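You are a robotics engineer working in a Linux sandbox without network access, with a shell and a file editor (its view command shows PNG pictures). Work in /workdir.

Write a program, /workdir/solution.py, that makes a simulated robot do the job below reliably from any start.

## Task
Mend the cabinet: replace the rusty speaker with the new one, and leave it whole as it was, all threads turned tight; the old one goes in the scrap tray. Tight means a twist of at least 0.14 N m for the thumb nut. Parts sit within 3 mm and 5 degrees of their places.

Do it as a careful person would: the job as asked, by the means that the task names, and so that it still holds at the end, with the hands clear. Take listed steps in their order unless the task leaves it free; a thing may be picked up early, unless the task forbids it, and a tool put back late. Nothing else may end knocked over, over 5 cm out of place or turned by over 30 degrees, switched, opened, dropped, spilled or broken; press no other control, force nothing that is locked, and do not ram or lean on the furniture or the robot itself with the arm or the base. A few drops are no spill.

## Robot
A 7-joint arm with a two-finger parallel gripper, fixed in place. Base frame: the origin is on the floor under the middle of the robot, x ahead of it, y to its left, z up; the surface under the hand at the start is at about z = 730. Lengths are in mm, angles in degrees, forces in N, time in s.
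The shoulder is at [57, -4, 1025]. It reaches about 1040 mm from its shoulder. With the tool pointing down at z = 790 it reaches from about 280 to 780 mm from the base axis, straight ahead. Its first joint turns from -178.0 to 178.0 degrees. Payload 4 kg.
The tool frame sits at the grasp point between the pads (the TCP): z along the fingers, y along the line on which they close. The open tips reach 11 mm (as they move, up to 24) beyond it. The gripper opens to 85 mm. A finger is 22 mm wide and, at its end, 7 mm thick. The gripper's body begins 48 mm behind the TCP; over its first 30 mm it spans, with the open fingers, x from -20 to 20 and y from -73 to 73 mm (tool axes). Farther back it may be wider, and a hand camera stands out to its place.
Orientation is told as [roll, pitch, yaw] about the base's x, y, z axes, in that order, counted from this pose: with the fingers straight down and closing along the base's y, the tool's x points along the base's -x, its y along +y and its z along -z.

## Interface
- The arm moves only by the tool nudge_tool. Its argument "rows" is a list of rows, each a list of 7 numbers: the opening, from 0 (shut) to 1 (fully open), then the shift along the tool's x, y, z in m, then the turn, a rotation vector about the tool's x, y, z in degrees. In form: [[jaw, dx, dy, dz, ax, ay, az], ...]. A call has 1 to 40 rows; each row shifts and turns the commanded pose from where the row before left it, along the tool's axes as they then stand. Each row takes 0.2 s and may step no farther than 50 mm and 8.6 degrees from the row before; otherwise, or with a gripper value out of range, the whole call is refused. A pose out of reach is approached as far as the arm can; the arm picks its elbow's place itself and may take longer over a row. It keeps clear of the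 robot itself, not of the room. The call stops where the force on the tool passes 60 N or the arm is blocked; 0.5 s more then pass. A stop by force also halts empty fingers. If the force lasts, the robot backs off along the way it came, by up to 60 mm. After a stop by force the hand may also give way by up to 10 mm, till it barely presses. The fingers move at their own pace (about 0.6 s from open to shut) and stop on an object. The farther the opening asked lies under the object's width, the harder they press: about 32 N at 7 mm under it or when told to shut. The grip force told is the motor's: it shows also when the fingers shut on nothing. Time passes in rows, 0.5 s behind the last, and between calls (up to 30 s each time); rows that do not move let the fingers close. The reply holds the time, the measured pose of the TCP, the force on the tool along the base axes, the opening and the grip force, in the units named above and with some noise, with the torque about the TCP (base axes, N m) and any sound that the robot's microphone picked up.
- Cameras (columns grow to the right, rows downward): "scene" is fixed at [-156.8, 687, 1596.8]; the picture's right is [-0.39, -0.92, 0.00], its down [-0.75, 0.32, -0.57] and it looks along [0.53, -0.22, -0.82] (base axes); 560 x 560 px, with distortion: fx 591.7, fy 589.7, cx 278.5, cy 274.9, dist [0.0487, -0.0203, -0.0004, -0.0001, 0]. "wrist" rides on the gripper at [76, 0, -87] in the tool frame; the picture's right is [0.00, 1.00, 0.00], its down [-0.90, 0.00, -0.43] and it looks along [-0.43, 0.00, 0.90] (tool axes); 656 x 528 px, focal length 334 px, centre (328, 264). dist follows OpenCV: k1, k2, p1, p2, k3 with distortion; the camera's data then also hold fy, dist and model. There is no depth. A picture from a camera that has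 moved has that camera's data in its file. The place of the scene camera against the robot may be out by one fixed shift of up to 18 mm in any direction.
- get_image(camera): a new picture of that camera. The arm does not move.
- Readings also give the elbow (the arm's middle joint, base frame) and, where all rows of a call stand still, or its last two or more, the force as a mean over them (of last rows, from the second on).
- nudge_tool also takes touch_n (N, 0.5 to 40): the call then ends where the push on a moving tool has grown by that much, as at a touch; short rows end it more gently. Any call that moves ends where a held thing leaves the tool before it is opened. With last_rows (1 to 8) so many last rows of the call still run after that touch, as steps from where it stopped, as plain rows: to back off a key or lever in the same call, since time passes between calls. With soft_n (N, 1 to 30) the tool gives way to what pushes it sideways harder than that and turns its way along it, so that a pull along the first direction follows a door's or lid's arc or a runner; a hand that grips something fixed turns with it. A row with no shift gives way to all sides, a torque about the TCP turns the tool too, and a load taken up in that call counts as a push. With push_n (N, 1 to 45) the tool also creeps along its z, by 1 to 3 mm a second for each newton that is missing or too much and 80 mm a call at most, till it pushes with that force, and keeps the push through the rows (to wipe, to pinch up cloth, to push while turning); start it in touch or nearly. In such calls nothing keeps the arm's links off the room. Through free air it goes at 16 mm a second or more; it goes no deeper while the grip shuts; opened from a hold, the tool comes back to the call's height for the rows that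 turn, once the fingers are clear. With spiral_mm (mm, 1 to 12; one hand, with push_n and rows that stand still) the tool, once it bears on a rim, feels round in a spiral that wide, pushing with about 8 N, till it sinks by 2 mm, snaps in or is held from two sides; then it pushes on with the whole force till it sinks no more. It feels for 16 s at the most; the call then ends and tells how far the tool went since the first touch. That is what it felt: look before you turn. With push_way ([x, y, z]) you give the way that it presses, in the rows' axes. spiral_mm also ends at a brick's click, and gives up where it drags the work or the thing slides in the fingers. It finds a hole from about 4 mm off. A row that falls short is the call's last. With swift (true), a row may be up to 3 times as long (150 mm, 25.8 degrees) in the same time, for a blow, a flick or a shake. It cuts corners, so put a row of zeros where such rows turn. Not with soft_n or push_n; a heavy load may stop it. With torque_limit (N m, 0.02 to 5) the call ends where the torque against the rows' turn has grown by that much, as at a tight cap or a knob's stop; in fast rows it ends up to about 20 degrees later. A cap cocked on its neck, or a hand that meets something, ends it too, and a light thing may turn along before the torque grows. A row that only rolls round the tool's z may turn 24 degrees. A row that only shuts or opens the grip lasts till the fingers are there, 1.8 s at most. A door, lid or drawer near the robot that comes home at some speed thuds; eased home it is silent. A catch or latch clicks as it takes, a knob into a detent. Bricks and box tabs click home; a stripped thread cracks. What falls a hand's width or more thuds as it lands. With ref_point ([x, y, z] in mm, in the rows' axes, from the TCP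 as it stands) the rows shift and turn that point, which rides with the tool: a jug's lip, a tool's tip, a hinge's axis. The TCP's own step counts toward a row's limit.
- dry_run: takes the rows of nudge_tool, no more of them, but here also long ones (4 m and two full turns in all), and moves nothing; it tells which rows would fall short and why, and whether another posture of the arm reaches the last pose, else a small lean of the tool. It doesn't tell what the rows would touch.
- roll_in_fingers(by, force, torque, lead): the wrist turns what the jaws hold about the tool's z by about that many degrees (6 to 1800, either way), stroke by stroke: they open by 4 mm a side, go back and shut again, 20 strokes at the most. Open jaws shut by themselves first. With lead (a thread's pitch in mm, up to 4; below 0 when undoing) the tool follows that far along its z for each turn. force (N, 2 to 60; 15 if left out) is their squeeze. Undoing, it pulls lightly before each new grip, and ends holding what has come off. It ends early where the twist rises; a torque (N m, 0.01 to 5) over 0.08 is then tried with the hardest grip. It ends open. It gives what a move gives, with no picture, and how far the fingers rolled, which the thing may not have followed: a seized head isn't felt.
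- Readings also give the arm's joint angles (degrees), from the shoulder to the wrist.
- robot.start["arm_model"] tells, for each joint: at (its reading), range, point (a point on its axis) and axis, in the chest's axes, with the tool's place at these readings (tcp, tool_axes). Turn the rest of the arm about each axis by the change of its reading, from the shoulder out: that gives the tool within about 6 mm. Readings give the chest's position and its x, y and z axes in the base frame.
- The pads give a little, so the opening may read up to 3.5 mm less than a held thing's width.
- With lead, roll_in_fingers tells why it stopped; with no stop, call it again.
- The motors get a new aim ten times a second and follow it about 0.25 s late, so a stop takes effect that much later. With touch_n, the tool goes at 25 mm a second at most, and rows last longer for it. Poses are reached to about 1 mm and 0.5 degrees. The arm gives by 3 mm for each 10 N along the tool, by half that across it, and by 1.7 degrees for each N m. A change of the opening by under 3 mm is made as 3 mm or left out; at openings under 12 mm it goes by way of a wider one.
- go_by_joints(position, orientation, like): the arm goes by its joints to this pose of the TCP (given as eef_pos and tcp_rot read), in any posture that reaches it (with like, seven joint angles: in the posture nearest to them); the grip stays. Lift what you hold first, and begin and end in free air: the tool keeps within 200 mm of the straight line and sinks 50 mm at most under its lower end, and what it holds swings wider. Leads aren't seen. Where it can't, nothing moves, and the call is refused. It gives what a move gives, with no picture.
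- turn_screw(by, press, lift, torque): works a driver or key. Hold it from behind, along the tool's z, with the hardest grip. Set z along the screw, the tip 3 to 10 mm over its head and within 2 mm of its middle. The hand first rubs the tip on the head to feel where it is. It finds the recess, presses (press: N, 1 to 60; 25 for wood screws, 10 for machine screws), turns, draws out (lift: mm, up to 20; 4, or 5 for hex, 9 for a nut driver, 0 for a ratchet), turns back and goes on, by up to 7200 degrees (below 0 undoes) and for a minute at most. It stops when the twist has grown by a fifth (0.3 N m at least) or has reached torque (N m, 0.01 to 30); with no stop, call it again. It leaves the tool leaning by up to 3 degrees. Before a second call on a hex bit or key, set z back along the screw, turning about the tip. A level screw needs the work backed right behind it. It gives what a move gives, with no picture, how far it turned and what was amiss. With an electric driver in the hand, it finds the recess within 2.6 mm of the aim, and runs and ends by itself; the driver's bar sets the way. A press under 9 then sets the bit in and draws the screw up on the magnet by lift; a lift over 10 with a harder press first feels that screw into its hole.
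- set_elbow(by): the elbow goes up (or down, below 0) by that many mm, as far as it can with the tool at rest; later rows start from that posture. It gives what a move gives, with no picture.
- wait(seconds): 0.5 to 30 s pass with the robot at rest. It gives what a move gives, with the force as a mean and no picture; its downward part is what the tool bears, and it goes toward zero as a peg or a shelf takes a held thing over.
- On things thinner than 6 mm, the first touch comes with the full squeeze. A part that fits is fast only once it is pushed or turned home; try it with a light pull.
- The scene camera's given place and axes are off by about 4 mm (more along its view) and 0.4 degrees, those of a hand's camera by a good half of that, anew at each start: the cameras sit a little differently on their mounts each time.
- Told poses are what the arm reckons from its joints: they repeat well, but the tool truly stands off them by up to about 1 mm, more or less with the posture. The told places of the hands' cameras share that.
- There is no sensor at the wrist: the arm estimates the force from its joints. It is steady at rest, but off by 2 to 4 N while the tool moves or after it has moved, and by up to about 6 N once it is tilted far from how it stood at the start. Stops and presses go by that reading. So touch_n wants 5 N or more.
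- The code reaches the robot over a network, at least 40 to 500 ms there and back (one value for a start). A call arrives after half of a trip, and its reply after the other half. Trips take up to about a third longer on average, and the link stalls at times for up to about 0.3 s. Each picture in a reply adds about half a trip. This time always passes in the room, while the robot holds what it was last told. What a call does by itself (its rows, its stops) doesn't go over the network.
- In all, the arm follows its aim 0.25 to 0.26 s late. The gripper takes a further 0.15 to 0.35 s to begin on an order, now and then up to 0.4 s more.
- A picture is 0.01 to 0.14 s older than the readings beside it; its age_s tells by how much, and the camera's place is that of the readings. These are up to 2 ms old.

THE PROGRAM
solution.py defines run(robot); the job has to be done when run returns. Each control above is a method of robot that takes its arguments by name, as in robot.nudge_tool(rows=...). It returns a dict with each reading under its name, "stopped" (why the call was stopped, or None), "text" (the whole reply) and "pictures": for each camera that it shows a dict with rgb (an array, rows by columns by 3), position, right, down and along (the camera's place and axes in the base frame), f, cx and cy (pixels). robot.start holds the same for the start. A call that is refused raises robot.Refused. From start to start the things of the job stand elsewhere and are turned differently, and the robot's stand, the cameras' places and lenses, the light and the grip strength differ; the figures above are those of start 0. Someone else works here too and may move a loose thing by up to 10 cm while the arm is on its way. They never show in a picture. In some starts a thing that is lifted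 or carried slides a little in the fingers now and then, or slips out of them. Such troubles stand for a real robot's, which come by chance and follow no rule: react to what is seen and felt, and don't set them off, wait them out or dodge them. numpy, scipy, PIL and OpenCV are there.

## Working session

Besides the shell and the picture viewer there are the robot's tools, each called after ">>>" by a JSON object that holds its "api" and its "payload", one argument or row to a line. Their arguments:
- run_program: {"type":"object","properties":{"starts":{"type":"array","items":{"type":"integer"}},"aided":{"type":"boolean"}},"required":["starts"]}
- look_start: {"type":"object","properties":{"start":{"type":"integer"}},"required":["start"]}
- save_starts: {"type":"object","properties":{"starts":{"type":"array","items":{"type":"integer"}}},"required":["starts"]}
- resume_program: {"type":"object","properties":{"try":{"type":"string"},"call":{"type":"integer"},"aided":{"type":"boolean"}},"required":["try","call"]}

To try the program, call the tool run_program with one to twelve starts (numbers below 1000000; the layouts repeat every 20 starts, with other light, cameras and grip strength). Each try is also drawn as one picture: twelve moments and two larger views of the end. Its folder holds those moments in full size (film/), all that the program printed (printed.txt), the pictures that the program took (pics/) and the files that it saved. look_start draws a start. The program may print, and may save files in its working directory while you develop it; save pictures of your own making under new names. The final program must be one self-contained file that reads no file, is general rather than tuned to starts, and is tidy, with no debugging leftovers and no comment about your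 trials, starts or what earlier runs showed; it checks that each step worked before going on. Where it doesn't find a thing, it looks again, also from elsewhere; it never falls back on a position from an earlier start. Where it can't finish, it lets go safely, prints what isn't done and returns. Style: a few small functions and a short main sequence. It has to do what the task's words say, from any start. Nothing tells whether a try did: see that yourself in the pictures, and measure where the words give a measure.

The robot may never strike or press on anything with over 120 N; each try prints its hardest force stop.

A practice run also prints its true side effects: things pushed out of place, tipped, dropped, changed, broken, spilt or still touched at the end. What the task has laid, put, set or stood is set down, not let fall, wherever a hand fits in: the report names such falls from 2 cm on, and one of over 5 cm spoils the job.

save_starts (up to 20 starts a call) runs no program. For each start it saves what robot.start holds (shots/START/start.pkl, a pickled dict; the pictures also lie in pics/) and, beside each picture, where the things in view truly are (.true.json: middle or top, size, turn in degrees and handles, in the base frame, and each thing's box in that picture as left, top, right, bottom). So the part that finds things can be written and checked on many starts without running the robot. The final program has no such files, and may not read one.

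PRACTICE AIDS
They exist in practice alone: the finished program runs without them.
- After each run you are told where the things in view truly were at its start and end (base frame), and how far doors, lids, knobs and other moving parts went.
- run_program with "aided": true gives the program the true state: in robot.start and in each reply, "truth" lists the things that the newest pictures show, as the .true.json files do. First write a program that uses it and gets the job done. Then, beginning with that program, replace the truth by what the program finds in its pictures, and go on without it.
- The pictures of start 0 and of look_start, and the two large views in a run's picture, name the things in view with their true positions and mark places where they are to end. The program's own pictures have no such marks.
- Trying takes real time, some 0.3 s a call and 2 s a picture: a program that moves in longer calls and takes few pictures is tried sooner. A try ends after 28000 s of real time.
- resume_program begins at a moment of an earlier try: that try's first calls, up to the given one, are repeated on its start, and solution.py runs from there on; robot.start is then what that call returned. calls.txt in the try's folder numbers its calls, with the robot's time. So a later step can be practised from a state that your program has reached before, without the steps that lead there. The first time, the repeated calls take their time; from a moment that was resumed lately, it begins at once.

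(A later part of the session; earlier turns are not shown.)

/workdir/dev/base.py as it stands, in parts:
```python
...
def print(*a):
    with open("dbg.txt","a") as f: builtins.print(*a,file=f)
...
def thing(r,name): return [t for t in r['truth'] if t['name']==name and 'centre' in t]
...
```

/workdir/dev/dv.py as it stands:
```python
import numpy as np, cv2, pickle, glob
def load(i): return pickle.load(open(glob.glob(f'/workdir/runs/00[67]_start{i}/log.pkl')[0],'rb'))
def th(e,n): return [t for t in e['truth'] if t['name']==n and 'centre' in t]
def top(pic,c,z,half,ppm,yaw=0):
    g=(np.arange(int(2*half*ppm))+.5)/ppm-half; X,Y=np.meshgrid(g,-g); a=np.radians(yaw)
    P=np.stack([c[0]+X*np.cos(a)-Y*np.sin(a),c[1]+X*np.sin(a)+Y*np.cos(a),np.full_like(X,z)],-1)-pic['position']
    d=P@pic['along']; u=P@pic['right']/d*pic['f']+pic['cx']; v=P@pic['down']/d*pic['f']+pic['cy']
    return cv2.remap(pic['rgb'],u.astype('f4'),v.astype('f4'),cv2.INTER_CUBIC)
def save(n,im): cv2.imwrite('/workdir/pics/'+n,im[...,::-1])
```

```bash
cd /workdir/runs; for r in 005_start0 004_start0 010_start0; do echo == $r; sed -n '/^def run/,$p' $r/solution.py; done; sed 's/ j=\[[^]]*\]//' 005_start0/printed.txt 005_start0/dbg.txt 2>/dev/null| cut -c1-200 | tail -32
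```

```text
== 005_start0
def run(robot):
    a=Arm(robot)
    c=np.array([377.6,448.3,0]); u=np.array([1,1,0])/2**.5
    nut=c+[-84.85,0,0]
    def go(tag,rows,**kw):
        r=a.note(robot.nudge_tool(rows=[[float(v) for v in x] for x in rows],**kw)); show(tag,r); return r
    a.move(at(nut,900),upright(-120)); a.grip(32)
    r=a.note(robot.go_by_joints(position=[*nut[:2],900],orientation=[0,0,-120],like=[62,30,0,80,0,70,0])); show('joints',r)
    a.move(at(nut,830),upright(-120)); j=a.jaw
    for d in (0,0,.3,.3,.3,.3,-.3,-.3,-.3,-.3,1,-1): go(f'x{d}',[[j,d/1000,0,0,0,0,0]])
    for d in (.5,.5,-.5,-.5): go(f'z{d}',[[j,0,0,d/1000,0,0,0]])
    go('roll',[[j,0,0,0,0,0,24]]*6)
    try: go('rollswift',[[j,0,0,0,0,0,-48]]*6,swift=True)
    except robot.Refused as e: print(e); go('roll',[[j,0,0,0,0,0,-24]]*12)
    try: go('roll+dz',[[j,0,0,0.0001,0,0,24]]*12)
    except robot.Refused as e: print(e); go('roll',[[j,0,0,0,0,0,24]]*12)
    R=upright(96-360)
    a.move(at(nut,791),R,step=5,touch_n=8); a.move(at(nut,791),R)
    shut=15/85
    for k in range(12):
        rows=[] if k==0 else [[shut,0,0,0.0024,0,0,0],[j,0,0,0,0,0,0]]+[[j,0,0,0,0,0,24]]*12
        rows+=[[shut,0,0,0,0,0,0]]+[[shut,0,0,0,0,0,-24]]*12
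        r=go('stroke',rows); z=r['eef_pos'][2]
        r=go('pull',[[shut,0,0,-0.003,0,0,0]]+[[shut,0,0,0,0,0,0]]*2)
        if r['eef_pos'][2]-z>2.3: break
    a.jaw=shut
    robot.get_image(camera='wrist')
    a.move(at(nut,830)); robot.get_image(camera='wrist')
== 004_start0
def run(robot):
    a=Arm(robot)
    T=robot.start
    c=np.array(thing(T,'rusty speaker')[0]['centre']); n=np.array(thing(T,'new speaker')[0]['centre'])
    u=np.array([1,1,0])/2**.5
    def at(p,z): return np.array([p[0],p[1],z])
    spot=c-160*u
    R=upright(-45)
    a.move(at(spot,900),R)
    for w in (85,52,22):
        a.grip(w); a.move(at(spot,775),R)
        r=a.move(at(spot,740),R,step=2,touch_n=6); show(r)
        a.move(at(spot,790),R)
    nut=np.array([378-84.85-.3,448,0])
    a.grip(34)
    a.move(at(spot,860),R); a.move(at(nut,860),R); a.move(at(nut,820),R); a.move(at(nut,820),R); robot.get_image(camera='wrist')
    a.move(at(nut,792),R,step=5,touch_n=8); a.move(at(nut,792),R); robot.get_image(camera='wrist')
    for k in range(8):
        r=a.note(robot.roll_in_fingers(by=-360,lead=-1.0,force=30,torque=1.0)); print(r['text']); print([k for k in r])
        robot.get_image(camera='wrist')
        if r['grip_width']<25: break
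== 010_start0
def run(robot):
    a=Arm2(robot); a.jaw=shut=15/85; op=32/85
    a.go(None,[[shut,0,0,0,0,0,-24]]*6)
    for k in range(7):
        rows=[] if k==0 else [[op,0,0,0,0,0,0]]+[[op,0,0,0,0,0,-24]]*12
        if rows: a.go(None,rows+[[shut,0,0,0,0,0,0]])
        r=a.go('stroke',[[shut,0,0,0.64/12000,0,0,24]]*12,torque_limit=0.45)
        if r['stopped']: break
        if k<2:
            a.go('pull',[[shut,0,0,-0.003,0,0,0]]); a.go('back',[[shut,0,0,0.003,0,0,0]])
    a.pic('down')
    a.go('open',[[op,0,0,0,0,0,0]]+[[op,0,0,0,0,0,-24]]*6)
    for k in range(3):
        r=a.note(robot.roll_in_fingers(by=540,lead=0.8,force=15,torque=0.25)); show('roll',r); a.pic('rolled')
        if r['stopped']: break
[   12] x-0.3 t=16.2 p=[293.2, 448.3, 829.4] r=[0.3, -0.2, -119.9] F=[1.8, -0.9, 0.6] M=[0.26, 0.46, 0.06] w=32.4 g=0.0 []
[   13] x1 t=17.0 p=[293.8, 449.2, 829.5] r=[0.3, -0.1, -119.9] F=[1.7, -0.7, 1.2] M=[0.42, 0.38, -0.1] w=32.4 g=0.0 []
[   14] x-1 t=17.8 p=[293.3, 447.7, 829.3] r=[0.3, -0.2, -119.9] F=[2.3, -0.6, 0.9] M=[0.29, 0.29, -0.52] w=32.4 g=0.0 []
[   14] z0.5 t=18.5 p=[293.2, 447.7, 829.4] r=[0.3, -0.2, -119.9] F=[2.3, -0.7, 0.8] M=[0.29, 0.29, -0.53] w=32.4 g=0.1 []
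[   15] z0.5 t=19.3 p=[293.2, 447.7, 828.1] r=[0.3, -0.2, -119.9] F=[2.1, -0.3, 1.5] M=[0.3, 0.06, -0.4] w=32.4 g=0.1 []
[   15] z-0.5 t=20.1 p=[292.9, 447.8, 829.4] r=[0.3, -0.2, -119.9] F=[1.7, -0.3, 1.5] M=[0.24, 0.15, -0.16] w=32.4 g=0.1 []
[   16] z-0.5 t=20.8 p=[292.9, 447.8, 829.4] r=[0.3, -0.2, -119.9] F=[1.7, -0.3, 1.4] M=[0.23, 0.16, -0.15] w=32.4 g=0.0 []
[   18] roll t=23.4 p=[293.0, 448.6, 830.5] r=[-0.2, 0.0, 95.9] F=[0.5, 0.4, 1.3] M=[0.15, -0.04, -0.21] w=32.4 g=0.0 []
row 1 steps farther than a row can; nothing moved
[   21] roll t=28.6 p=[292.5, 448.2, 829.8] r=[-0.2, 0.0, 24.0] F=[1.4, -1.6, 0.9] M=[0.53, 0.24, -0.2] w=32.4 g=0.1 []
[   25] roll+dz t=33.3 p=[292.2, 447.9, 828.0] r=[-0.3, 0.2, 96.1] F=[1.6, -0.7, 2.2] M=[0.35, 0.38, -0.2] w=32.4 g=0.1 []
move [292.8 448.3 791. ] -> [293.1, 448.3, 791.3] [0.2, 0.0, 95.7] F [0.8, -2.6, 2.0] w 32.4 t 35.4 None []
move [292.8 448.3 791. ] -> [292.9, 448.6, 791.7] [0.2, 0.0, 96.2] F [0.7, -2.8, 2.2] w 32.4 t 37.0 None []
[   43] stroke t=41.9 p=[292.2, 448.3, 792.4] r=[-0.1, -0.2, 24.4] F=[-0.3, -3.4, 2.0] M=[0.3, 0.44, -0.19] w=21.6 g=25.0 []
[   47] pull t=43.1 p=[292.2, 448.3, 792.4] r=[0.0, -0.1, 24.3] F=[0.1, -1.6, -3.5] M=[0.33, 0.43, -0.22] w=21.6 g=24.5 ['mean force: [0.2, -1.66, -3.38]']
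[   68] stroke t=52.9 p=[292.9, 448.6, 793.0] r=[0.0, 0.0, 24.4] F=[-0.5, -1.3, 3.4] M=[0.08, 0.02, -0.06] w=22.0 g=27.7 []
[   72] pull t=54.1 p=[293.0, 448.6, 793.0] r=[0.0, 0.1, 24.2] F=[0.8, 1.2, -4.6] M=[0.11, 0.06, -0.06] w=22.0 g=27.9 ['mean force: [0.71, 1.19, -3.51]']
[   93] stroke t=64.2 p=[292.2, 448.4, 793.1] r=[-0.1, -0.2, 24.5] F=[-0.8, -1.1, 2.8] M=[0.15, 0.33, -0.26] w=21.2 g=25.0 []
[   98] pull t=65.4 p=[292.3, 448.4, 793.1] r=[0.0, -0.1, 24.5] F=[-0.2, 0.3, -2.8] M=[0.22, 0.32, -0.23] w=21.2 g=25.2 ['mean force: [-0.22, 0.65, -2.64]']
[  116] stroke t=75.2 p=[292.7, 448.5, 794.0] r=[0.0, 0.4, 24.6] F=[-1.4, -0.7, 2.2] M=[-0.04, 0.11, -0.14] w=22.0 g=24.8 []
[  120] pull t=76.4 p=[292.7, 448.5, 794.1] r=[0.0, 0.4, 24.3] F=[-1.7, 1.6, -4.2] M=[0.02, 0.18, -0.1] w=22.0 g=24.9 ['mean force: [-1.45, 1.41, -3.73]']
[  136] stroke t=86.5 p=[292.8, 448.6, 794.2] r=[-0.1, 0.0, 24.5] F=[-1.6, -0.8, 2.8] M=[0.46, 0.09, -0.18] w=21.6 g=24.3 []
[  140] pull t=87.7 p=[292.9, 448.6, 794.2] r=[0.0, 0.1, 24.4] F=[-1.6, 1.6, -3.0] M=[0.48, 0.06, -0.19] w=21.6 g=24.1 ['mean force: [-1.63, 1.35, -2.89]']
[  158] stroke t=97.7 p=[292.8, 448.4, 794.5] r=[0.0, -0.2, 24.4] F=[-2.5, 0.2, 1.7] M=[0.19, 0.17, -0.1] w=21.6 g=24.4 []
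[  162] pull t=98.8 p=[292.8, 448.4, 794.5] r=[0.0, -0.1, 24.4] F=[-2.0, 1.6, -2.4] M=[0.2, 0.16, -0.13] w=21.6 g=25.0 ['mean force: [-2.0, 1.47, -2.15]']
[  184] stroke t=108.8 p=[293.0, 448.5, 795.7] r=[0.0, 0.0, 24.3] F=[0.9, -1.9, 3.6] M=[0.16, 0.15, -0.11] w=22.0 g=24.7 []
[  187] pull t=110.0 p=[293.0, 448.5, 795.7] r=[0.0, 0.0, 24.1] F=[1.9, -0.4, -3.6] M=[0.26, 0.19, -0.13] w=22.0 g=24.9 ['mean force: [1.87, -0.16, -2.9]']
[  205] stroke t=120.0 p=[293.2, 448.3, 796.1] r=[0.2, 0.1, 24.4] F=[-1.9, -1.8, 0.5] M=[0.23, -0.04, -0.03] w=21.2 g=25.0 []
[  208] pull t=121.2 p=[293.6, 448.2, 797.9] r=[0.2, 0.1, 24.1] F=[-0.2, -1.4, 0.1] M=[0.32, -0.04, -0.12] w=21.2 g=25.3 ['mean force: [-0.35, -1.39, 0.01]']
[  225] stroke t=131.2 p=[293.7, 448.4, 795.9] r=[0.1, 0.1, 24.0] F=[-0.1, -0.7, 1.7] M=[0.43, 0.06, 0.02] w=22.0 g=25.3 []
[  229] pull t=132.4 p=[293.2, 448.3, 799.1] r=[0.0, 0.2, 23.8] F=[0.0, -1.2, 1.4] M=[0.35, -0.01, -0.08] w=22.0 g=25.2 ['mean force: [-0.03, -1.11, 1.31]']
move [292.8 448.3 830. ] -> [292.4, 448.0, 830.7] [0.1, 0.1, 24.1] F [1.1, -1.5, 0.4] w 22.0 t 133.4 None []
```

```bash
mkdir -p /workdir/dev && cd /workdir/dev && cat > sol_a.py <<'E'
"""Swaps the rusty speaker of a cabinet for the new one.

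Lengths are in mm, angles in degrees. A pose is [x, y, z, yaw, tilt about x, tilt about y] with z up; that of
a part lies in the middle of its underside, that of the cabinet in the middle of its baffle.
"""
from collections import namedtuple

import cv2
import numpy as np
from scipy.optimize import least_squares
from scipy.spatial.transform import Rotation

TABLE = 730                                             # rough height; the true one is felt
BAFFLE, WALL, STUD = 16, 24, 15                         # baffle over the mat; walls and studs over the baffle
FLANGE, MAGNET, NUT_TOP = 4, 58, 18.8                   # heights within the parts
CORNERS = [(60, -60), (-60, 60), (-60, -60), (60, 60)]  # the studs, crosswise
PITCH, THREAD = 0.8, 5                                  # a nut's travel: per turn and in all
TIPS = 24                                               # fingertips beyond the TCP
DOWN = np.diag([-1.0, 1.0, -1.0])                       # tool axes in the hand's upright frame


class Trouble(Exception):
    """A step has not worked."""


# ---------------------------------------------------------------- poses

def turn(*rotvec):
    return Rotation.from_rotvec(rotvec, degrees=True).as_matrix()


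def wrap(angle, period=360):
    return (angle + period / 2) % period - period / 2


def at(x=0, y=0, z=0, yaw=0):
    return np.array([x, y, z, yaw, 0, 0], float)


def matrix(pose):
    frame = np.eye(4)
    frame[:3, :3], frame[:3, 3] = turn(pose[4], pose[5], 0) @ turn(0, 0, pose[3]), pose[:3]
    return frame


def pose_of(frame, near_yaw):
    tilt = np.degrees(np.cross([0, 0, 1], frame[:3, 2]) / np.sinc(np.arccos(min(frame[2, 2], 1)) / np.pi))
    level = turn(*-tilt) @ frame[:3, :3]
    yaw = near_yaw + wrap(np.degrees(np.arctan2(level[1, 0], level[0, 0])) - near_yaw)
    return np.r_[frame[:3, 3], yaw, tilt[:2]]


def within(frame, pose):
    """The pose in the base frame of what has this pose in the given frame."""
    return pose_of(matrix(frame) @ matrix(pose), frame[3] + pose[3])


def inverse(pose):
    return pose_of(np.linalg.inv(matrix(pose)), -pose[3])


def bearing(pose):
    return np.degrees(np.arctan2(pose[1], pose[0]))


# ---------------------------------------------------------------- what the things look like
# An outline has a row for each edge point: its place, its direction, and the side it is seen from
# (1 its left, -1 its right, 0 both).

def arc(x, y, z, radius, count, first=0, last=360, side=0):
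    angle = np.radians(first + (np.arange(count) + 0.5) * (last - first) / count)
    cos, sin, zero = np.cos(angle), np.sin(angle), np.zeros(count)
    return np.column_stack([x + radius * cos, y + radius * sin, z + zero, -sin, cos, zero, side + zero])


def box(half_x, half_y, z, side=0):
    rows = []
    for (x, y), out, half in (((1, 0), half_x, half_y), ((0, 1), half_y, half_x),
                              ((-1, 0), half_x, half_y), ((0, -1), half_y, half_x)):
        rows += [[out * x - s * y, out * y + s * x, z, -y, x, 0, side] for s in np.linspace(22 - half, half - 22, 30)]
    return np.array(rows)


def nut_edges(x=0, y=0, z=0):
    return np.vstack([arc(x, y, z + NUT_TOP, 10.1, 32), arc(x, y, z + NUT_TOP, 2.55, 16)])


def speaker_edges():
    parts = [arc(0, 0, FLANGE, 67.7, 48), arc(0, 0, MAGNET, 26.2, 32)]
    for x, y in CORNERS:
        out = bearing((x, y))
        parts += [arc(0, 0, FLANGE, 79.7, 16, out + 12, out + 78), arc(x, y, FLANGE, 9.5, 16, out - 95, out + 95),
                  arc(x, y, FLANGE, 2.9, 12)]
    return np.vstack(parts)


WALLS = np.vstack([box(108, 98, 0, side=1), box(108, 98, WALL, side=-1), box(120, 110, WALL, side=1)])
SPEAKER = speaker_edges()
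SEATED_NUTS = np.vstack([nut_edges(x, y, FLANGE) for x, y in CORNERS])

# level: the height of the edges that are searched for; symmetry: the turn after which they repeat;
# patch and redness: where the colour is read, and the bounds of red over blue there.
Thing = namedtuple('Thing', 'name edges level symmetry patch redness')
CABINET = Thing('cabinet', WALLS, WALL, 180, box(100, 92, 0), (1.1, 9))
TRAY = Thing('scrap tray', box(101, 101, 24), 24, 90, arc(0, 0, 4, 70, 24), (1.9, 99))
OLD = Thing('rusty speaker', SPEAKER, FLANGE, 90, arc(0, 0, FLANGE, 74, 24), (1.6, 99))
NEW = Thing('new speaker', SPEAKER, FLANGE, 90, arc(0, 0, FLANGE, 74, 24), (0, 1.6))
NUT = Thing('thumb nut', nut_edges(), NUT_TOP, 0, arc(0, 0, NUT_TOP, 7, 12), (0.9, 99))


# ---------------------------------------------------------------- seeing

class View:
    """A picture; opening is that of the fingers in it, mount the camera's offset from its told place."""

    def __init__(self, picture, opening=None, mount=np.zeros(6)):
        self.picture, self.opening, self.mount = picture, opening, mount
        self.rgb = cv2.GaussianBlur(picture['rgb'].astype(np.float32), (0, 0), 0.7)
        self.eye = np.array(picture['position'])
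        self.axes = np.column_stack([picture['right'], picture['down'], picture['along']])

    def project(self, points):
        local = ((points - self.eye) @ self.axes - self.mount[:3]) @ turn(*self.mount[3:])
        flat = local[..., :2] / np.maximum(local[..., 2:], 1)
        return flat * self.picture['f'] + [self.picture['cx'], self.picture['cy']]

    def shows(self, pixels):
        column, row = pixels[..., 0], pixels[..., 1]
        height, width = self.rgb.shape[:2]
        shown = (column > 3) & (column < width - 4) & (row > 3) & (row < height - 4)
        if self.opening is None:
            return shown
        return shown & ((row < 296) | (abs(column - width / 2) < 1.3 * self.opening) & (row < 480))

    def sample(self, pixels):
        return cv2.remap(self.rgb, pixels.astype(np.float32), None, cv2.INTER_LINEAR, borderMode=cv2.BORDER_REPLICATE)

    def from_above(self, pose, cell, count):
        """The plane of this pose as seen from above, and which of its cells the picture shows."""
        x, y = np.meshgrid(*[(np.arange(count) - count // 2) * cell] * 2)
        pixels = self.project(placed(np.dstack([x, y, 0 * x]), pose))
        return self.sample(pixels), self.shows(pixels)


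def placed(points, pose):
    return points[..., :3] @ matrix(pose)[:3, :3].T + pose[:3]


def match(view, edges, pose, reach):
    """Pairs the edge points in view with the strongest picture edge within reach pixels across them."""
    points, ahead = placed(edges, pose), placed(edges[:, :3] + 0.1 * edges[:, 3:6], pose)
    pixels = view.project(points)
    across = (view.project(ahead) - pixels)[:, ::-1] * [1, -1]
    across /= np.linalg.norm(across, axis=1, keepdims=True)
    shown = view.shows(pixels) & (edges[:, 6] * np.cross(ahead - points, view.eye - points)[:, 2] >= 0)
    steps = np.arange(-reach - 1, reach + 1.1, 0.5)
    profile = view.sample(pixels[:, None] + steps[:, None] * across[:, None])
    slope = np.linalg.norm(profile[:, 2:] - profile[:, :-2], axis=2)
    before, peak, after = slope[:, :-2], slope[:, 1:-1], slope[:, 2:]
    worth = peak * ((peak >= before) & (peak > after) & (peak > 6)) * np.exp(-0.5 * (steps[2:-2] / reach) ** 2)
    best = np.arange(len(edges)), worth.argmax(1)
    shift = steps[2:-2][best[1]] + 0.25 * (before - after)[best] / np.minimum((before - 2 * peak + after)[best], -1e-6)
    good = shown & (worth[best] > 0)
    return edges[good], (pixels + shift[:, None] * across)[good], across[good], shown.sum()


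def fit(views, edges, guess, slack, reaches=(8, 4, 2, 2)):
    """The pose that lays the edges on those in the views, and the share of the shown ones that then agree.

    slack tells how far each figure of the pose may be out; six more figures free the camera's mount too.
    """
    start, slack, step = np.r_[guess, views[0].mount], np.r_[slack, np.zeros(12 - len(slack))], np.zeros(12)

    def settle(step):
        for view in views:
            view.mount = (start + step * slack)[6:]
        return (start + step * slack)[:6]

    def misfit(step):
        pose = settle(step)
        return np.concatenate([((view.project(placed(points, pose)) - seen) * across).sum(1)
                               for view, (points, seen, across, _) in zip(views, matches)])

    for reach in reaches:
        matches = [match(view, edges, settle(step), reach) for view in views]
        step = least_squares(lambda s: np.r_[misfit(s), s], step, loss='cauchy', f_scale=reach / 4, max_nfev=15).x
    shown = max(sum(m[3] for m in matches), len(edges) / 5)
    return settle(step), (abs(misfit(step)) < 0.8).sum() / shown


def search(view, thing, near, cell):
    """Yields the poses round near at which the thing's outline suits the picture best."""
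    size = 400
    top, shown = view.from_above(at(*near[:2], near[2] + thing.level), cell, size)
    grain = ((cv2.Sobel(top, -1, 1, 0) + 1j * cv2.Sobel(top, -1, 0, 1)) ** 2).sum(2)
    grain *= shown / (abs(grain) + 3000)
    spectrum = np.fft.fft2(cv2.blur(grain.real, (3, 3)) + 1j * cv2.blur(grain.imag, (3, 3)))
    edges = thing.edges[abs(thing.edges[:, 2] - thing.level) < 2]
    yaws, scores = np.arange(0, max(thing.symmetry, 1), 3), []
    for yaw in yaws:
        stamp, ways = np.zeros((size, size), complex), placed(edges[:, 3:], at(yaw=yaw))
        column, row = np.round(placed(edges, at(yaw=yaw))[:, :2] / cell).astype(int).T
        np.add.at(stamp, (row, column), -(ways[:, 0] + 1j * ways[:, 1]) ** 2)
        scores.append(np.fft.ifft2(spectrum * np.fft.fft2(stamp).conj()).real)
    score, best = np.max(scores, 0), np.argmax(scores, 0)
    for _ in range(6):
        row, column = np.unravel_index(score.argmax(), score.shape)
        yield at(near[0] + (column - size // 2) * cell, near[1] + (row - size // 2) * cell, near[2], yaws[best[row, column]])
        score[max(row - 12, 0):row + 13, max(column - 12, 0):column + 13] = -np.inf


def redness(view, thing, pose):
    pixels = view.project(placed(thing.patch, pose))
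    colours = view.sample(pixels[None])[0][view.shows(pixels)] + 1
    return np.median(colours[:, 0] / colours[:, 2]) if len(colours) else -1
E
cat > t4.py <<'E'
from sol_a import *
from dv import load, th
import time
np.set_printoptions(precision=1,suppress=True,linewidth=200)
for i in range(20):
    L=load(i); S=pickle=None
    import pickle; st=pickle.load(open(f'/workdir/shots/{i}/start.pkl','rb'))
    for tag,v in (('scene',View(st['pictures']['scene'])),('wrist',View(L[0]['pic'],85))):
        out=[]
        for T,nm,z in ((CABINET,'rusty speaker',755),(TRAY,'scrap tray',739),(NEW,'new speaker',739),(OLD,'rusty speaker',755)):
            t=th(L[0],nm)[0]; c=np.array(t['centre'][:2])
            mid=v.eye+v.axes[:,2]*(v.eye[2]-z)/-v.axes[2,2]
            t0=time.time(); res=[]
            for k,g in enumerate(search(v,T,at(mid[0],mid[1],z),2.5)):
                p,s=fit([v],T.edges,g,[5,5,10,3],(4,2,2)); res.append((np.linalg.norm(p[:2]-c)<30,s,redness(v,T,p),wrap(p[3]-t['yaw'],T.symmetry),k))
                if k==3: break
            good=[r for r in res if r[0]]; bad=[r for r in res if not r[0]]
            b=max(bad,key=lambda r:r[1]) if bad else (0,0,0)
            out.append(f"{T.name[:4]} "+(f"#{good[0][4]} {good[0][1]:.2f} r{good[0][2]:.1f} y{good[0][3]:.0f}" if good else 'MISS')+f" |{b[1]:.2f} r{b[2]:.1f}")
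        print(i,tag,'  '.join(out))
E
time python3 t4.py
```

```text
0 scene cabi #0 0.87 r1.5 y0 |0.65 r2.4  scra #0 0.97 r2.6 y0 |1.00 r2.0  new  #0 1.00 r1.0 y0 |0.77 r2.0  rust #1 0.45 r2.0 y0 |1.00 r1.0
0 wrist cabi #0 0.69 r1.4 y-0 |0.55 r1.4  scra #2 0.99 r2.7 y-0 |0.96 r1.9  new  #0 0.92 r0.9 y-0 |0.40 r1.9  rust #1 0.66 r1.9 y0 |0.92 r0.9
1 scene cabi #0 0.82 r1.5 y-0 |0.55 r1.1  scra MISS |0.80 r1.6  new  #0 1.00 r1.0 y-0 |0.49 r1.9  rust #1 0.58 r1.7 y-0 |1.00 r1.0
1 wrist cabi #0 0.52 r1.5 y-90 |0.43 r1.3  scra #1 0.81 r2.7 y0 |0.93 r1.9  new  #0 0.91 r1.0 y-0 |0.28 r1.5  rust #1 0.61 r1.9 y0 |0.91 r1.0
2 scene cabi #0 0.83 r1.5 y0 |0.55 r2.0  scra #0 0.99 r2.1 y0 |0.88 r1.8  new  #0 0.99 r1.0 y-0 |0.69 r2.0  rust #1 0.61 r2.0 y1 |0.99 r1.0
2 wrist cabi #0 0.67 r1.7 y-90 |0.46 r1.4  scra #1 1.00 r3.1 y0 |0.88 r2.2  new  #0 0.93 r1.1 y0 |0.42 r2.2  rust #1 0.64 r2.1 y1 |0.93 r1.1
3 scene cabi #0 0.90 r1.6 y-0 |0.63 r2.6  scra #0 1.00 r2.2 y-0 |0.89 r1.8  new  #0 0.99 r1.0 y-0 |0.68 r2.0  rust #1 0.69 r2.0 y2 |1.00 r1.0
3 wrist cabi #0 1.00 r1.8 y0 |0.49 r1.4  scra #1 0.94 r3.1 y0 |0.86 r2.3  new  #0 0.96 r1.1 y-0 |0.36 r2.3  rust #1 0.62 r2.3 y0 |0.95 r1.1
4 scene cabi #0 0.91 r1.3 y0 |0.68 r1.4  scra #1 0.97 r2.7 y0 |1.00 r1.9  new  #0 0.93 r1.1 y-0 |0.76 r1.9  rust #1 0.76 r1.9 y0 |0.93 r1.1
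4 wrist cabi #0 0.53 r1.5 y-90 |0.51 r1.4  scra #1 0.98 r2.9 y0 |0.88 r2.0  new  #0 0.87 r1.0 y-0 |0.41 r2.0  rust #1 0.64 r2.0 y1 |0.87 r1.0
5 scene cabi #0 0.86 r1.3 y0 |0.62 r1.0  scra #0 1.00 r2.9 y0 |0.82 r1.4  new  #0 0.88 r1.1 y1 |0.50 r1.9  rust #1 0.62 r1.9 y0 |0.87 r1.1
5 wrist cabi #0 0.63 r1.6 y90 |0.46 r1.5  scra #1 0.87 r2.8 y0 |0.86 r2.0  new  #0 0.96 r1.0 y0 |0.45 r2.1  rust #1 0.63 r2.0 y0 |0.96 r1.0
6 scene cabi #0 0.99 r1.3 y-0 |0.68 r1.0  scra #0 0.98 r2.7 y0 |1.00 r1.7  new  #0 0.93 r1.0 y0 |0.71 r1.8  rust #1 0.69 r1.8 y0 |0.93 r1.0
6 wrist cabi #0 0.96 r1.6 y0 |0.59 r1.6  scra #1 0.98 r2.9 y0 |0.93 r2.0  new  #0 0.91 r1.0 y1 |0.39 r2.1  rust #1 0.64 r2.1 y1 |0.92 r1.0
7 scene cabi #0 0.92 r1.4 y-0 |0.54 r1.0  scra #1 0.80 r1.9 y-0 |0.94 r1.6  new  #0 0.99 r0.9 y-0 |0.71 r1.8  rust #1 0.71 r1.8 y1 |0.99 r0.9
7 wrist cabi #0 0.63 r1.3 y90 |0.44 r1.2  scra #1 0.95 r2.3 y-0 |0.89 r1.7  new  #0 0.91 r0.9 y-0 |0.36 r1.7  rust #1 0.61 r1.7 y0 |0.92 r0.9
8 scene cabi #0 0.88 r1.1 y-0 |0.49 r2.5  scra #0 0.97 r2.6 y-0 |0.78 r1.5  new  #0 0.85 r1.0 y-1 |0.46 r1.7  rust #1 0.67 r1.7 y-1 |0.86 r1.0
8 wrist cabi #0 0.67 r1.6 y-0 |0.45 r1.4  scra #1 1.00 r2.9 y-0 |0.86 r2.0  new  #0 0.69 r1.0 y-0 |0.38 r2.0  rust #1 0.63 r2.0 y-0 |0.68 r1.0
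9 scene cabi #0 0.92 r1.4 y0 |0.69 r2.3  scra #0 0.93 r2.0 y0 |0.78 r1.6  new  #0 0.95 r1.0 y0 |0.38 r1.8  rust #1 0.56 r1.7 y0 |0.95 r1.0
9 wrist cabi #0 0.67 r1.4 y-90 |0.52 r1.1  scra #1 0.99 r2.6 y0 |0.92 r1.8  new  #0 0.96 r1.0 y0 |0.40 r1.8  rust #0 0.61 r1.8 y0 |0.96 r1.0
10 scene cabi #0 0.90 r1.5 y-0 |0.57 r2.0  scra #0 0.98 r2.0 y-0 |0.81 r1.7  new  #0 1.00 r1.0 y0 |0.45 r1.9  rust #1 0.41 r1.8 y-1 |1.00 r1.0
10 wrist cabi #0 0.50 r1.5 y-90 |0.51 r1.3  scra #1 0.98 r2.7 y-0 |0.93 r2.0  new  #0 0.98 r1.0 y0 |0.35 r1.6  rust #1 0.64 r1.9 y1 |0.98 r1.0
11 scene cabi #0 0.72 r1.5 y0 |0.54 r1.3  scra #1 0.78 r2.3 y0 |0.73 r1.9  new  #0 1.00 r1.0 y-0 |0.52 r2.0  rust #1 0.59 r1.9 y0 |1.00 r1.0
11 wrist cabi #0 0.54 r1.6 y90 |0.57 r1.5  scra #2 0.81 r3.0 y-0 |0.88 r2.1  new  #0 0.94 r1.0 y-1 |0.42 r2.1  rust #1 0.65 r2.1 y0 |0.93 r1.0
12 scene cabi #1 0.99 r1.5 y0 |0.77 r1.3  scra #0 0.97 r3.1 y0 |0.80 r1.6  new  #0 0.39 r1.1 y-5 |0.41 r2.0  rust #0 0.62 r2.0 y0 |0.38 r1.1
12 wrist cabi #0 0.50 r1.4 y-90 |0.49 r1.2  scra #1 0.95 r2.6 y0 |0.91 r1.8  new  #0 0.95 r1.0 y0 |0.38 r1.8  rust #1 0.59 r1.8 y1 |0.96 r1.0
13 scene cabi #0 1.00 r1.5 y-0 |0.56 r1.7  scra #1 0.81 r2.2 y-0 |1.00 r1.8  new  #0 0.81 r1.0 y0 |0.71 r1.9  rust #1 0.70 r1.9 y0 |0.82 r1.0
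13 wrist cabi #0 0.66 r1.4 y0 |0.53 r1.1  scra #1 1.00 r2.6 y0 |0.92 r1.8  new  #0 0.91 r1.0 y0 |0.42 r1.8  rust #0 0.64 r1.8 y0 |0.90 r1.0
14 scene cabi #0 0.92 r1.7 y-0 |0.69 r2.2  scra #0 0.99 r2.3 y-0 |0.88 r1.9  new  #0 0.99 r1.1 y0 |0.55 r2.1  rust #1 0.64 r2.1 y1 |0.99 r1.1
14 wrist cabi #0 0.65 r1.5 y-90 |0.51 r1.4  scra #1 1.00 r2.8 y0 |0.89 r2.0  new  #0 0.76 r1.0 y0 |0.41 r2.0  rust #0 0.60 r1.9 y1 |0.76 r1.0
15 scene cabi #0 0.78 r1.4 y-0 |0.72 r2.7  scra #1 0.81 r2.2 y-0 |0.78 r1.7  new  #0 0.99 r1.0 y-0 |0.45 r1.9  rust #1 0.66 r1.9 y0 |1.00 r1.0
15 wrist cabi #0 0.65 r1.4 y90 |0.44 r1.3  scra #1 0.99 r2.6 y-0 |0.93 r1.8  new  #0 0.93 r0.9 y-0 |0.35 r1.8  rust #1 0.65 r1.8 y0 |0.93 r0.9
16 scene cabi #0 0.75 r1.5 y0 |0.66 r1.0  scra MISS |0.72 r1.6  new  #0 1.00 r1.0 y0 |0.36 r1.8  rust #3 0.34 r1.7 y-9 |1.00 r1.0
16 wrist cabi #0 0.68 r1.6 y0 |0.45 r1.5  scra #1 0.89 r2.9 y0 |0.87 r2.1  new  #0 0.97 r1.0 y0 |0.43 r2.0  rust #1 0.67 r2.1 y0 |0.97 r1.0
17 scene cabi #0 0.96 r1.5 y0 |0.63 r1.0  scra #0 0.86 r2.1 y-0 |0.91 r1.7  new  #0 0.88 r1.0 y0 |0.48 r1.9  rust #1 0.61 r1.9 y0 |0.88 r1.0
17 wrist cabi #0 0.97 r1.4 y0 |0.43 r1.2  scra #1 0.99 r2.4 y0 |0.77 r1.8  new  #0 0.88 r1.0 y0 |0.30 r1.5  rust #1 0.62 r1.8 y0 |0.89 r1.0
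18 scene cabi #0 0.91 r1.6 y-0 |0.63 r1.7  scra #0 1.00 r2.3 y-0 |0.75 r1.8  new  #0 1.00 r1.0 y0 |0.49 r2.0  rust #1 0.48 r2.0 y-1 |1.00 r1.0
18 wrist cabi #0 0.64 r1.5 y90 |0.50 r1.4  scra #1 0.98 r2.8 y-0 |0.91 r2.0  new  #0 0.93 r1.0 y0 |0.40 r2.0  rust #1 0.59 r2.0 y0 |0.94 r1.0
19 scene cabi #0 0.81 r1.3 y1 |0.39 r1.2  scra MISS |0.70 r1.0  new  #3 0.34 r1.0 y5 |0.52 r1.0  rust MISS |0.54 r1.0
19 wrist cabi #0 0.93 r1.6 y-0 |0.47 r1.2  scra #1 0.88 r2.8 y0 |0.98 r2.0  new  #0 0.92 r1.0 y-0 |0.40 r1.9  rust #1 0.65 r2.0 y0 |0.92 r1.0
real	1m28.251s
user	1m16.323s
sys	0m12.198s
```

```bash
cd /workdir/dev && python3 - <<'E'
s=open('sol_a.py').read()
old=s[s.index("    score, best = np.max(scores, 0)"):]
new='''    scores = np.array(scores, np.float32)
    for _ in range(12):
        k, row, column = np.unravel_index(scores.argmax(), scores.shape)
        yield at(near[0] + (column - size // 2) * cell, near[1] + (row - size // 2) * cell, near[2], yaws[k])
        alike = abs(wrap(yaws - yaws[k], max(thing.symmetry, 1))) < 46
        scores[alike, max(row - 3, 0):row + 4, max(column - 3, 0):column + 4] = -np.inf


def redness(view, thing, pose):
    pixels = view.project(placed(thing.patch, pose))
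    colours = view.sample(pixels[None])[0][view.shows(pixels)] + 1
    return np.median(colours[:, 0] / colours[:, 1]) if len(colours) else -1
'''
open('sol_a.py','w').write(s.replace(old,new))
E
cat > t4.py <<'E'
from sol_a import *
from dv import load, th
import time,pickle
np.set_printoptions(precision=0,suppress=True,linewidth=200)
for i in range(20):
    L=load(i); st=pickle.load(open(f'/workdir/shots/{i}/start.pkl','rb')); s=st['pictures']['scene']
    aim=np.array(s['position'])+np.array(s['along'])*(s['position'][2]-730)/-s['along'][2]
    for tag,v in (('wrist',View(L[0]['pic'],85)),):
        out=[]
        for T,nm,z in ((CABINET,'rusty speaker',746),(TRAY,'scrap tray',739),(NEW,'new speaker',739),(OLD,'rusty speaker',755)):
            t=th(L[0],nm)[0]; c=np.array(t['centre'][:2])
            if T is CABINET: d=aim[:2]-c
            mid=v.eye+v.axes[:,2]*(v.eye[2]-z)/-v.axes[2,2]
            t0=time.time(); res=[]
            for k,g in enumerate(search(v,T,at(mid[0],mid[1],z),2.5)):
                p,s=fit([v],T.edges,g,[5,5,10,3],(4,2,2)); res.append((np.linalg.norm(p[:2]-c)<12 and abs(wrap(p[3]-t['yaw'],T.symmetry))<3,s,redness(v,T,p),wrap(p[3]-t['yaw'],T.symmetry),k))
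            good=[r for r in res if r[0]]; bad=[r for r in res if not r[0]]
            b=max(bad,key=lambda r:r[1]) if bad else (0,0,0)
            out.append(f"{T.name[:4]} "+(f"#{good[0][4]} {max(g[1] for g in good):.2f} r{good[0][2]:.2f}" if good else 'MISS')+f" |{b[1]:.2f} r{b[2]:.2f}")
        print(i,d,'  '.join(out))
E
time python3 t4.py
```

```text
0 [20.  1.] cabi #6 0.60 r1.16 |0.68 r1.17  scra #8 0.99 r2.46 |0.96 r1.47  new  #0 0.92 r0.97 |0.44 r1.45  rust #1 0.66 r1.43 |0.92 r0.97
1 [-114.   12.] cabi #3 0.73 r1.19 |0.69 r1.19  scra #6 1.00 r2.49 |0.93 r1.49  new  #0 0.91 r1.00 |0.40 r1.48  rust #1 0.61 r1.46 |0.91 r1.00
2 [-12.   1.] cabi #1 0.93 r1.25 |0.64 r1.25  scra #3 1.00 r2.68 |0.88 r1.60  new  #0 0.93 r1.05 |0.42 r1.56  rust #1 0.64 r1.55 |0.93 r1.05
3 [-43. -32.] cabi #5 1.00 r1.28 |0.72 r1.29  scra #2 0.94 r2.63 |0.89 r1.51  new  #0 0.96 r1.03 |0.36 r1.59  rust #1 0.62 r1.58 |0.95 r1.03
4 [ 16. -17.] cabi #5 0.69 r1.24 |0.62 r1.22  scra #8 0.98 r2.61 |0.88 r1.55  new  #0 0.87 r1.00 |0.42 r1.55  rust #1 0.64 r1.53 |0.87 r1.00
5 [221. -43.] cabi #9 0.61 r1.20 |0.75 r1.21  scra #2 0.87 r2.49 |0.88 r2.49  new  #0 0.96 r1.00 |0.45 r1.51  rust #1 0.63 r1.48 |0.96 r1.00
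6 [  0. -84.] cabi #2 0.77 r1.22 |0.68 r1.22  scra #6 0.98 r2.56 |0.93 r1.54  new  #0 0.91 r1.02 |0.42 r1.54  rust #1 0.64 r1.51 |0.92 r1.02
7 [-31.  -8.] cabi #1 0.92 r1.12 |0.61 r1.11  scra #3 0.95 r2.28 |0.89 r1.40  new  #0 0.91 r0.95 |0.39 r1.36  rust #1 0.61 r1.37 |0.92 r0.95
8 [ 97. -62.] cabi #2 0.94 r1.20 |0.64 r1.19  scra #5 1.00 r2.51 |0.86 r1.49  new  #0 0.69 r1.00 |0.38 r1.49  rust #1 0.63 r1.45 |0.68 r1.00
9 [ 43. -23.] cabi #1 0.92 r1.13 |0.65 r1.13  scra #3 0.99 r2.41 |0.92 r1.41  new  #0 0.96 r1.00 |0.40 r1.41  rust #0 0.61 r1.38 |0.96 r1.00
10 [13. -5.] cabi #4 0.72 r1.19 |0.68 r1.19  scra #7 0.98 r2.43 |0.93 r1.50  new  #0 0.98 r1.00 |0.42 r1.48  rust #1 0.64 r1.46 |0.98 r1.00
11 [-31.  38.] cabi #4 0.80 r1.22 |0.64 r1.21  scra MISS |0.88 r1.54  new  #0 0.94 r1.02 |0.42 r1.52  rust #1 0.65 r1.49 |0.93 r1.02
12 [-65. 161.] cabi #5 0.65 r1.17 |0.62 r1.15  scra #6 0.99 r2.47 |0.91 r1.46  new  #0 0.95 r0.99 |0.41 r1.44  rust #1 0.59 r1.44 |0.96 r0.99
13 [-105.   21.] cabi #2 0.88 r1.17 |0.68 r1.18  scra #6 1.00 r2.49 |0.92 r1.47  new  #0 0.91 r1.01 |0.42 r1.46  rust #0 0.64 r1.45 |0.90 r1.01
14 [-26.  -7.] cabi #1 0.93 r1.20 |0.64 r1.19  scra #4 1.00 r2.46 |0.89 r1.51  new  #0 0.76 r1.00 |0.41 r1.48  rust #0 0.60 r1.47 |0.76 r1.00
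15 [-5. 35.] cabi #1 0.92 r1.14 |0.63 r1.14  scra #2 0.99 r2.40 |0.93 r1.42  new  #0 0.93 r0.95 |0.63 r1.39  rust #1 0.65 r1.39 |0.93 r0.95
16 [-83.  18.] cabi #3 0.94 r1.21 |0.68 r1.19  scra #2 0.89 r2.51 |0.87 r1.53  new  #0 0.97 r1.01 |0.43 r1.48  rust #1 0.67 r1.48 |0.97 r1.01
17 [-43.  62.] cabi #4 0.97 r1.16 |0.61 r1.15  scra #2 1.00 r2.34 |0.83 r2.36  new  #0 0.88 r1.00 |0.43 r1.41  rust #1 0.62 r1.41 |0.89 r1.00
18 [-39.  20.] cabi #3 0.96 r1.16 |0.70 r1.16  scra #8 0.98 r2.42 |0.91 r1.47  new  #0 0.93 r0.97 |0.40 r1.46  rust #1 0.59 r1.44 |0.94 r0.97
19 [-236.  539.] cabi #4 0.74 r1.20 |0.69 r1.21  scra #6 0.91 r2.52 |0.98 r1.50  new  #0 0.92 r1.00 |0.45 r1.50  rust #1 0.65 r1.47 |0.92 r1.00
real	1m2.317s
user	0m59.356s
sys	0m3.293s
```

```bash
cd /workdir/dev && python3 - <<'E'
s=open('sol_a.py').read()
a=s.index("def search(view"); b=s.index("def redness")
new='''def search(view, thing, near, cell, size=384):
    """Yields the poses round near at which the thing's outline suits the picture best."""
    yaws = np.arange(0, thing.symmetry, 3)
    spectra = np.zeros((len(yaws), size, size), np.complex64)
    for level in np.unique(thing.edges[:, 2]):
        top, shown = view.from_above(at(*near[:2], near[2] + level), cell, size)
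        grain = ((cv2.Sobel(top, -1, 1, 0) + 1j * cv2.Sobel(top, -1, 0, 1)) ** 2).sum(2)
        grain = fft.fft2(uniform_filter(grain * shown / (abs(grain) + 6000), 3))
        edges = thing.edges[thing.edges[:, 2] == level]
        for k, yaw in enumerate(yaws):
            stamp, ways = np.zeros((size, size), np.complex64), placed(edges[:, 3:], at(yaw=yaw))
            column, row = np.round(placed(edges, at(yaw=yaw))[:, :2] / cell).astype(int).T
            np.add.at(stamp, (row, column), -(ways[:, 0] + 1j * ways[:, 1]) ** 2)
            spectra[k] += grain * fft.fft2(stamp).conj()
    scores = fft.ifft2(spectra).real
    for _ in range(12):
        k, row, column = np.unravel_index(scores.argmax(), scores.shape)
        yield at(near[0] + (column - size // 2) * cell, near[1] + (row - size // 2) * cell, near[2], yaws[k])
        alike = abs(wrap(yaws - yaws[k], thing.symmetry)) < 46
        scores[alike, max(row - 3, 0):row + 4, max(column - 3, 0):column + 4] = -np.inf


'''
s=s[:a]+new+s[b:]
s=s.replace("from scipy.optimize","from scipy import fft\nfrom scipy.ndimage import uniform_filter\nfrom scipy.optimize")
open('sol_a.py','w').write(s)
E
sed -i "s/746/755/" t4.py; time python3 t4.py | cut -c1-150
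cat > t5.py <<'E'
from sol_a import *
from dv import load, th, save
def draw(v,edges,pose,s=2):
    im=cv2.resize(v.picture['rgb'],None,fx=s,fy=s,interpolation=cv2.INTER_CUBIC)
    P=placed(edges,pose); A=placed(edges[:,:3]+edges[:,3:6],pose); ok=edges[:,6]*np.cross(A-P,v.eye-P)[:,2]>=0
    for u in v.project(P)[ok]: cv2.circle(im,(int((u[0]+.5)*s),int((u[1]+.5)*s)),1,(0,255,0),-1)
    return im
if __name__=='__main__':
    L=load(0); v=View(L[2]['pic'],85); t=th(L[2],'rusty speaker')[0]
    E=np.vstack([WALLS,SEATED_NUTS,SPEAKER]); p,s=fit([v],E,at(*t['centre'][:2],755,-45),[5,5,5,2,1,1]); print(p,s)
    save('m.png',draw(v,E,p)[:700])
E
python3 t5.py
```

```text
0 [20.  1.] cabi #0 0.93 r1.16 |0.64 r1.15  scra #6 0.99 r2.46 |0.96 r1.47  new  #0 0.92 r0.97 |0.47 r1.43  rust #1 0.66 r1.43 |0.92 r0.97
1 [-114.   12.] cabi #0 0.92 r1.19 |0.63 r1.18  scra #4 1.00 r2.49 |0.93 r1.49  new  #0 0.91 r1.00 |0.40 r1.48  rust #1 0.61 r1.46 |0.90 r1.00
2 [-12.   1.] cabi #0 0.93 r1.25 |0.75 r1.23  scra #2 1.00 r2.68 |0.88 r1.60  new  #0 0.93 r1.05 |0.60 r1.56  rust #1 0.64 r1.55 |0.92 r1.05
3 [-43. -32.] cabi #0 1.00 r1.28 |0.75 r1.28  scra #1 0.94 r2.63 |0.86 r1.60  new  #0 0.96 r1.03 |0.39 r1.61  rust #1 0.62 r1.58 |0.96 r1.03
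4 [ 16. -17.] cabi #0 0.92 r1.24 |0.66 r1.21  scra #7 0.99 r2.61 |0.88 r1.55  new  #0 0.87 r1.00 |0.41 r1.53  rust #1 0.64 r1.53 |0.87 r1.00
5 [221. -43.] cabi #0 0.97 r1.21 |0.73 r1.21  scra #2 0.87 r2.49 |0.88 r2.49  new  #0 0.96 r1.00 |0.45 r1.51  rust #1 0.63 r1.48 |0.96 r1.00
6 [  0. -84.] cabi #0 0.96 r1.22 |0.69 r1.20  scra #5 1.00 r2.57 |0.93 r1.54  new  #0 0.91 r1.02 |0.42 r1.54  rust #1 0.64 r1.51 |0.92 r1.02
7 [-31.  -8.] cabi #0 0.92 r1.12 |0.62 r1.11  scra #2 0.95 r2.28 |0.89 r1.40  new  #0 0.91 r0.95 |0.39 r1.36  rust #1 0.62 r1.36 |0.92 r0.95
8 [ 97. -62.] cabi #0 0.94 r1.20 |0.64 r1.19  scra #2 1.00 r2.51 |0.86 r1.49  new  #0 0.69 r1.00 |0.38 r1.49  rust #1 0.63 r1.45 |0.68 r1.00
9 [ 43. -23.] cabi #1 0.92 r1.13 |0.66 r1.13  scra #2 0.99 r2.41 |0.92 r1.41  new  #0 0.96 r1.00 |0.40 r1.41  rust #1 0.61 r1.38 |0.96 r1.00
10 [13. -5.] cabi #0 0.90 r1.19 |0.67 r1.17  scra #7 0.98 r2.43 |0.93 r1.50  new  #0 0.98 r1.00 |0.43 r1.46  rust #1 0.64 r1.46 |0.98 r1.00
11 [-31.  38.] cabi #0 0.95 r1.22 |0.69 r1.21  scra #11 0.99 r2.55 |0.88 r1.54  new  #0 0.94 r1.02 |0.42 r1.52  rust #1 0.65 r1.49 |0.93 r1.02
12 [-65. 161.] cabi #0 0.88 r1.16 |0.63 r1.16  scra #5 1.00 r2.47 |0.91 r1.46  new  #0 0.95 r0.99 |0.41 r1.44  rust #1 0.59 r1.44 |0.95 r0.99
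13 [-105.   21.] cabi #0 0.88 r1.17 |0.60 r1.18  scra #6 1.00 r2.49 |0.92 r1.47  new  #0 0.91 r1.01 |0.42 r1.46  rust #0 0.64 r1.45 |0.90 r1.01
14 [-26.  -7.] cabi #0 0.93 r1.20 |0.77 r1.20  scra #3 1.00 r2.46 |0.89 r1.51  new  #0 0.76 r1.00 |0.43 r1.47  rust #0 0.60 r1.47 |0.76 r1.00
15 [-5. 35.] cabi #0 0.93 r1.14 |0.64 r1.14  scra #2 0.99 r2.40 |0.93 r1.42  new  #0 0.93 r0.95 |0.42 r1.41  rust #1 0.65 r1.39 |0.93 r0.95
16 [-83.  18.] cabi #0 0.94 r1.21 |0.68 r1.19  scra #2 0.89 r2.51 |0.87 r1.53  new  #0 0.97 r1.01 |0.43 r1.48  rust #1 0.67 r1.48 |0.97 r1.01
17 [-43.  62.] cabi #0 0.97 r1.16 |0.68 r1.15  scra #2 0.99 r2.34 |0.83 r2.36  new  #0 0.88 r1.00 |0.43 r1.41  rust #1 0.62 r1.41 |0.89 r1.00
18 [-39.  20.] cabi #0 0.96 r1.16 |0.65 r1.17  scra #6 0.98 r2.42 |0.91 r1.47  new  #0 0.93 r0.97 |0.40 r1.46  rust #1 0.59 r1.44 |0.94 r0.97
19 [-236.  539.] cabi #0 0.93 r1.20 |0.68 r1.18  scra #4 0.91 r2.52 |0.98 r1.50  new  #0 0.92 r1.00 |0.43 r1.51  rust #1 0.65 r1.47 |0.92 r1.00
[ 3.76092511e+02  4.49636567e+02  7.56095123e+02 -4.50803211e+01
  1.17215685e-01  3.87370247e-02] 0.7786144578313253
real	0m59.666s
user	0m56.611s
sys	0m3.519s
```

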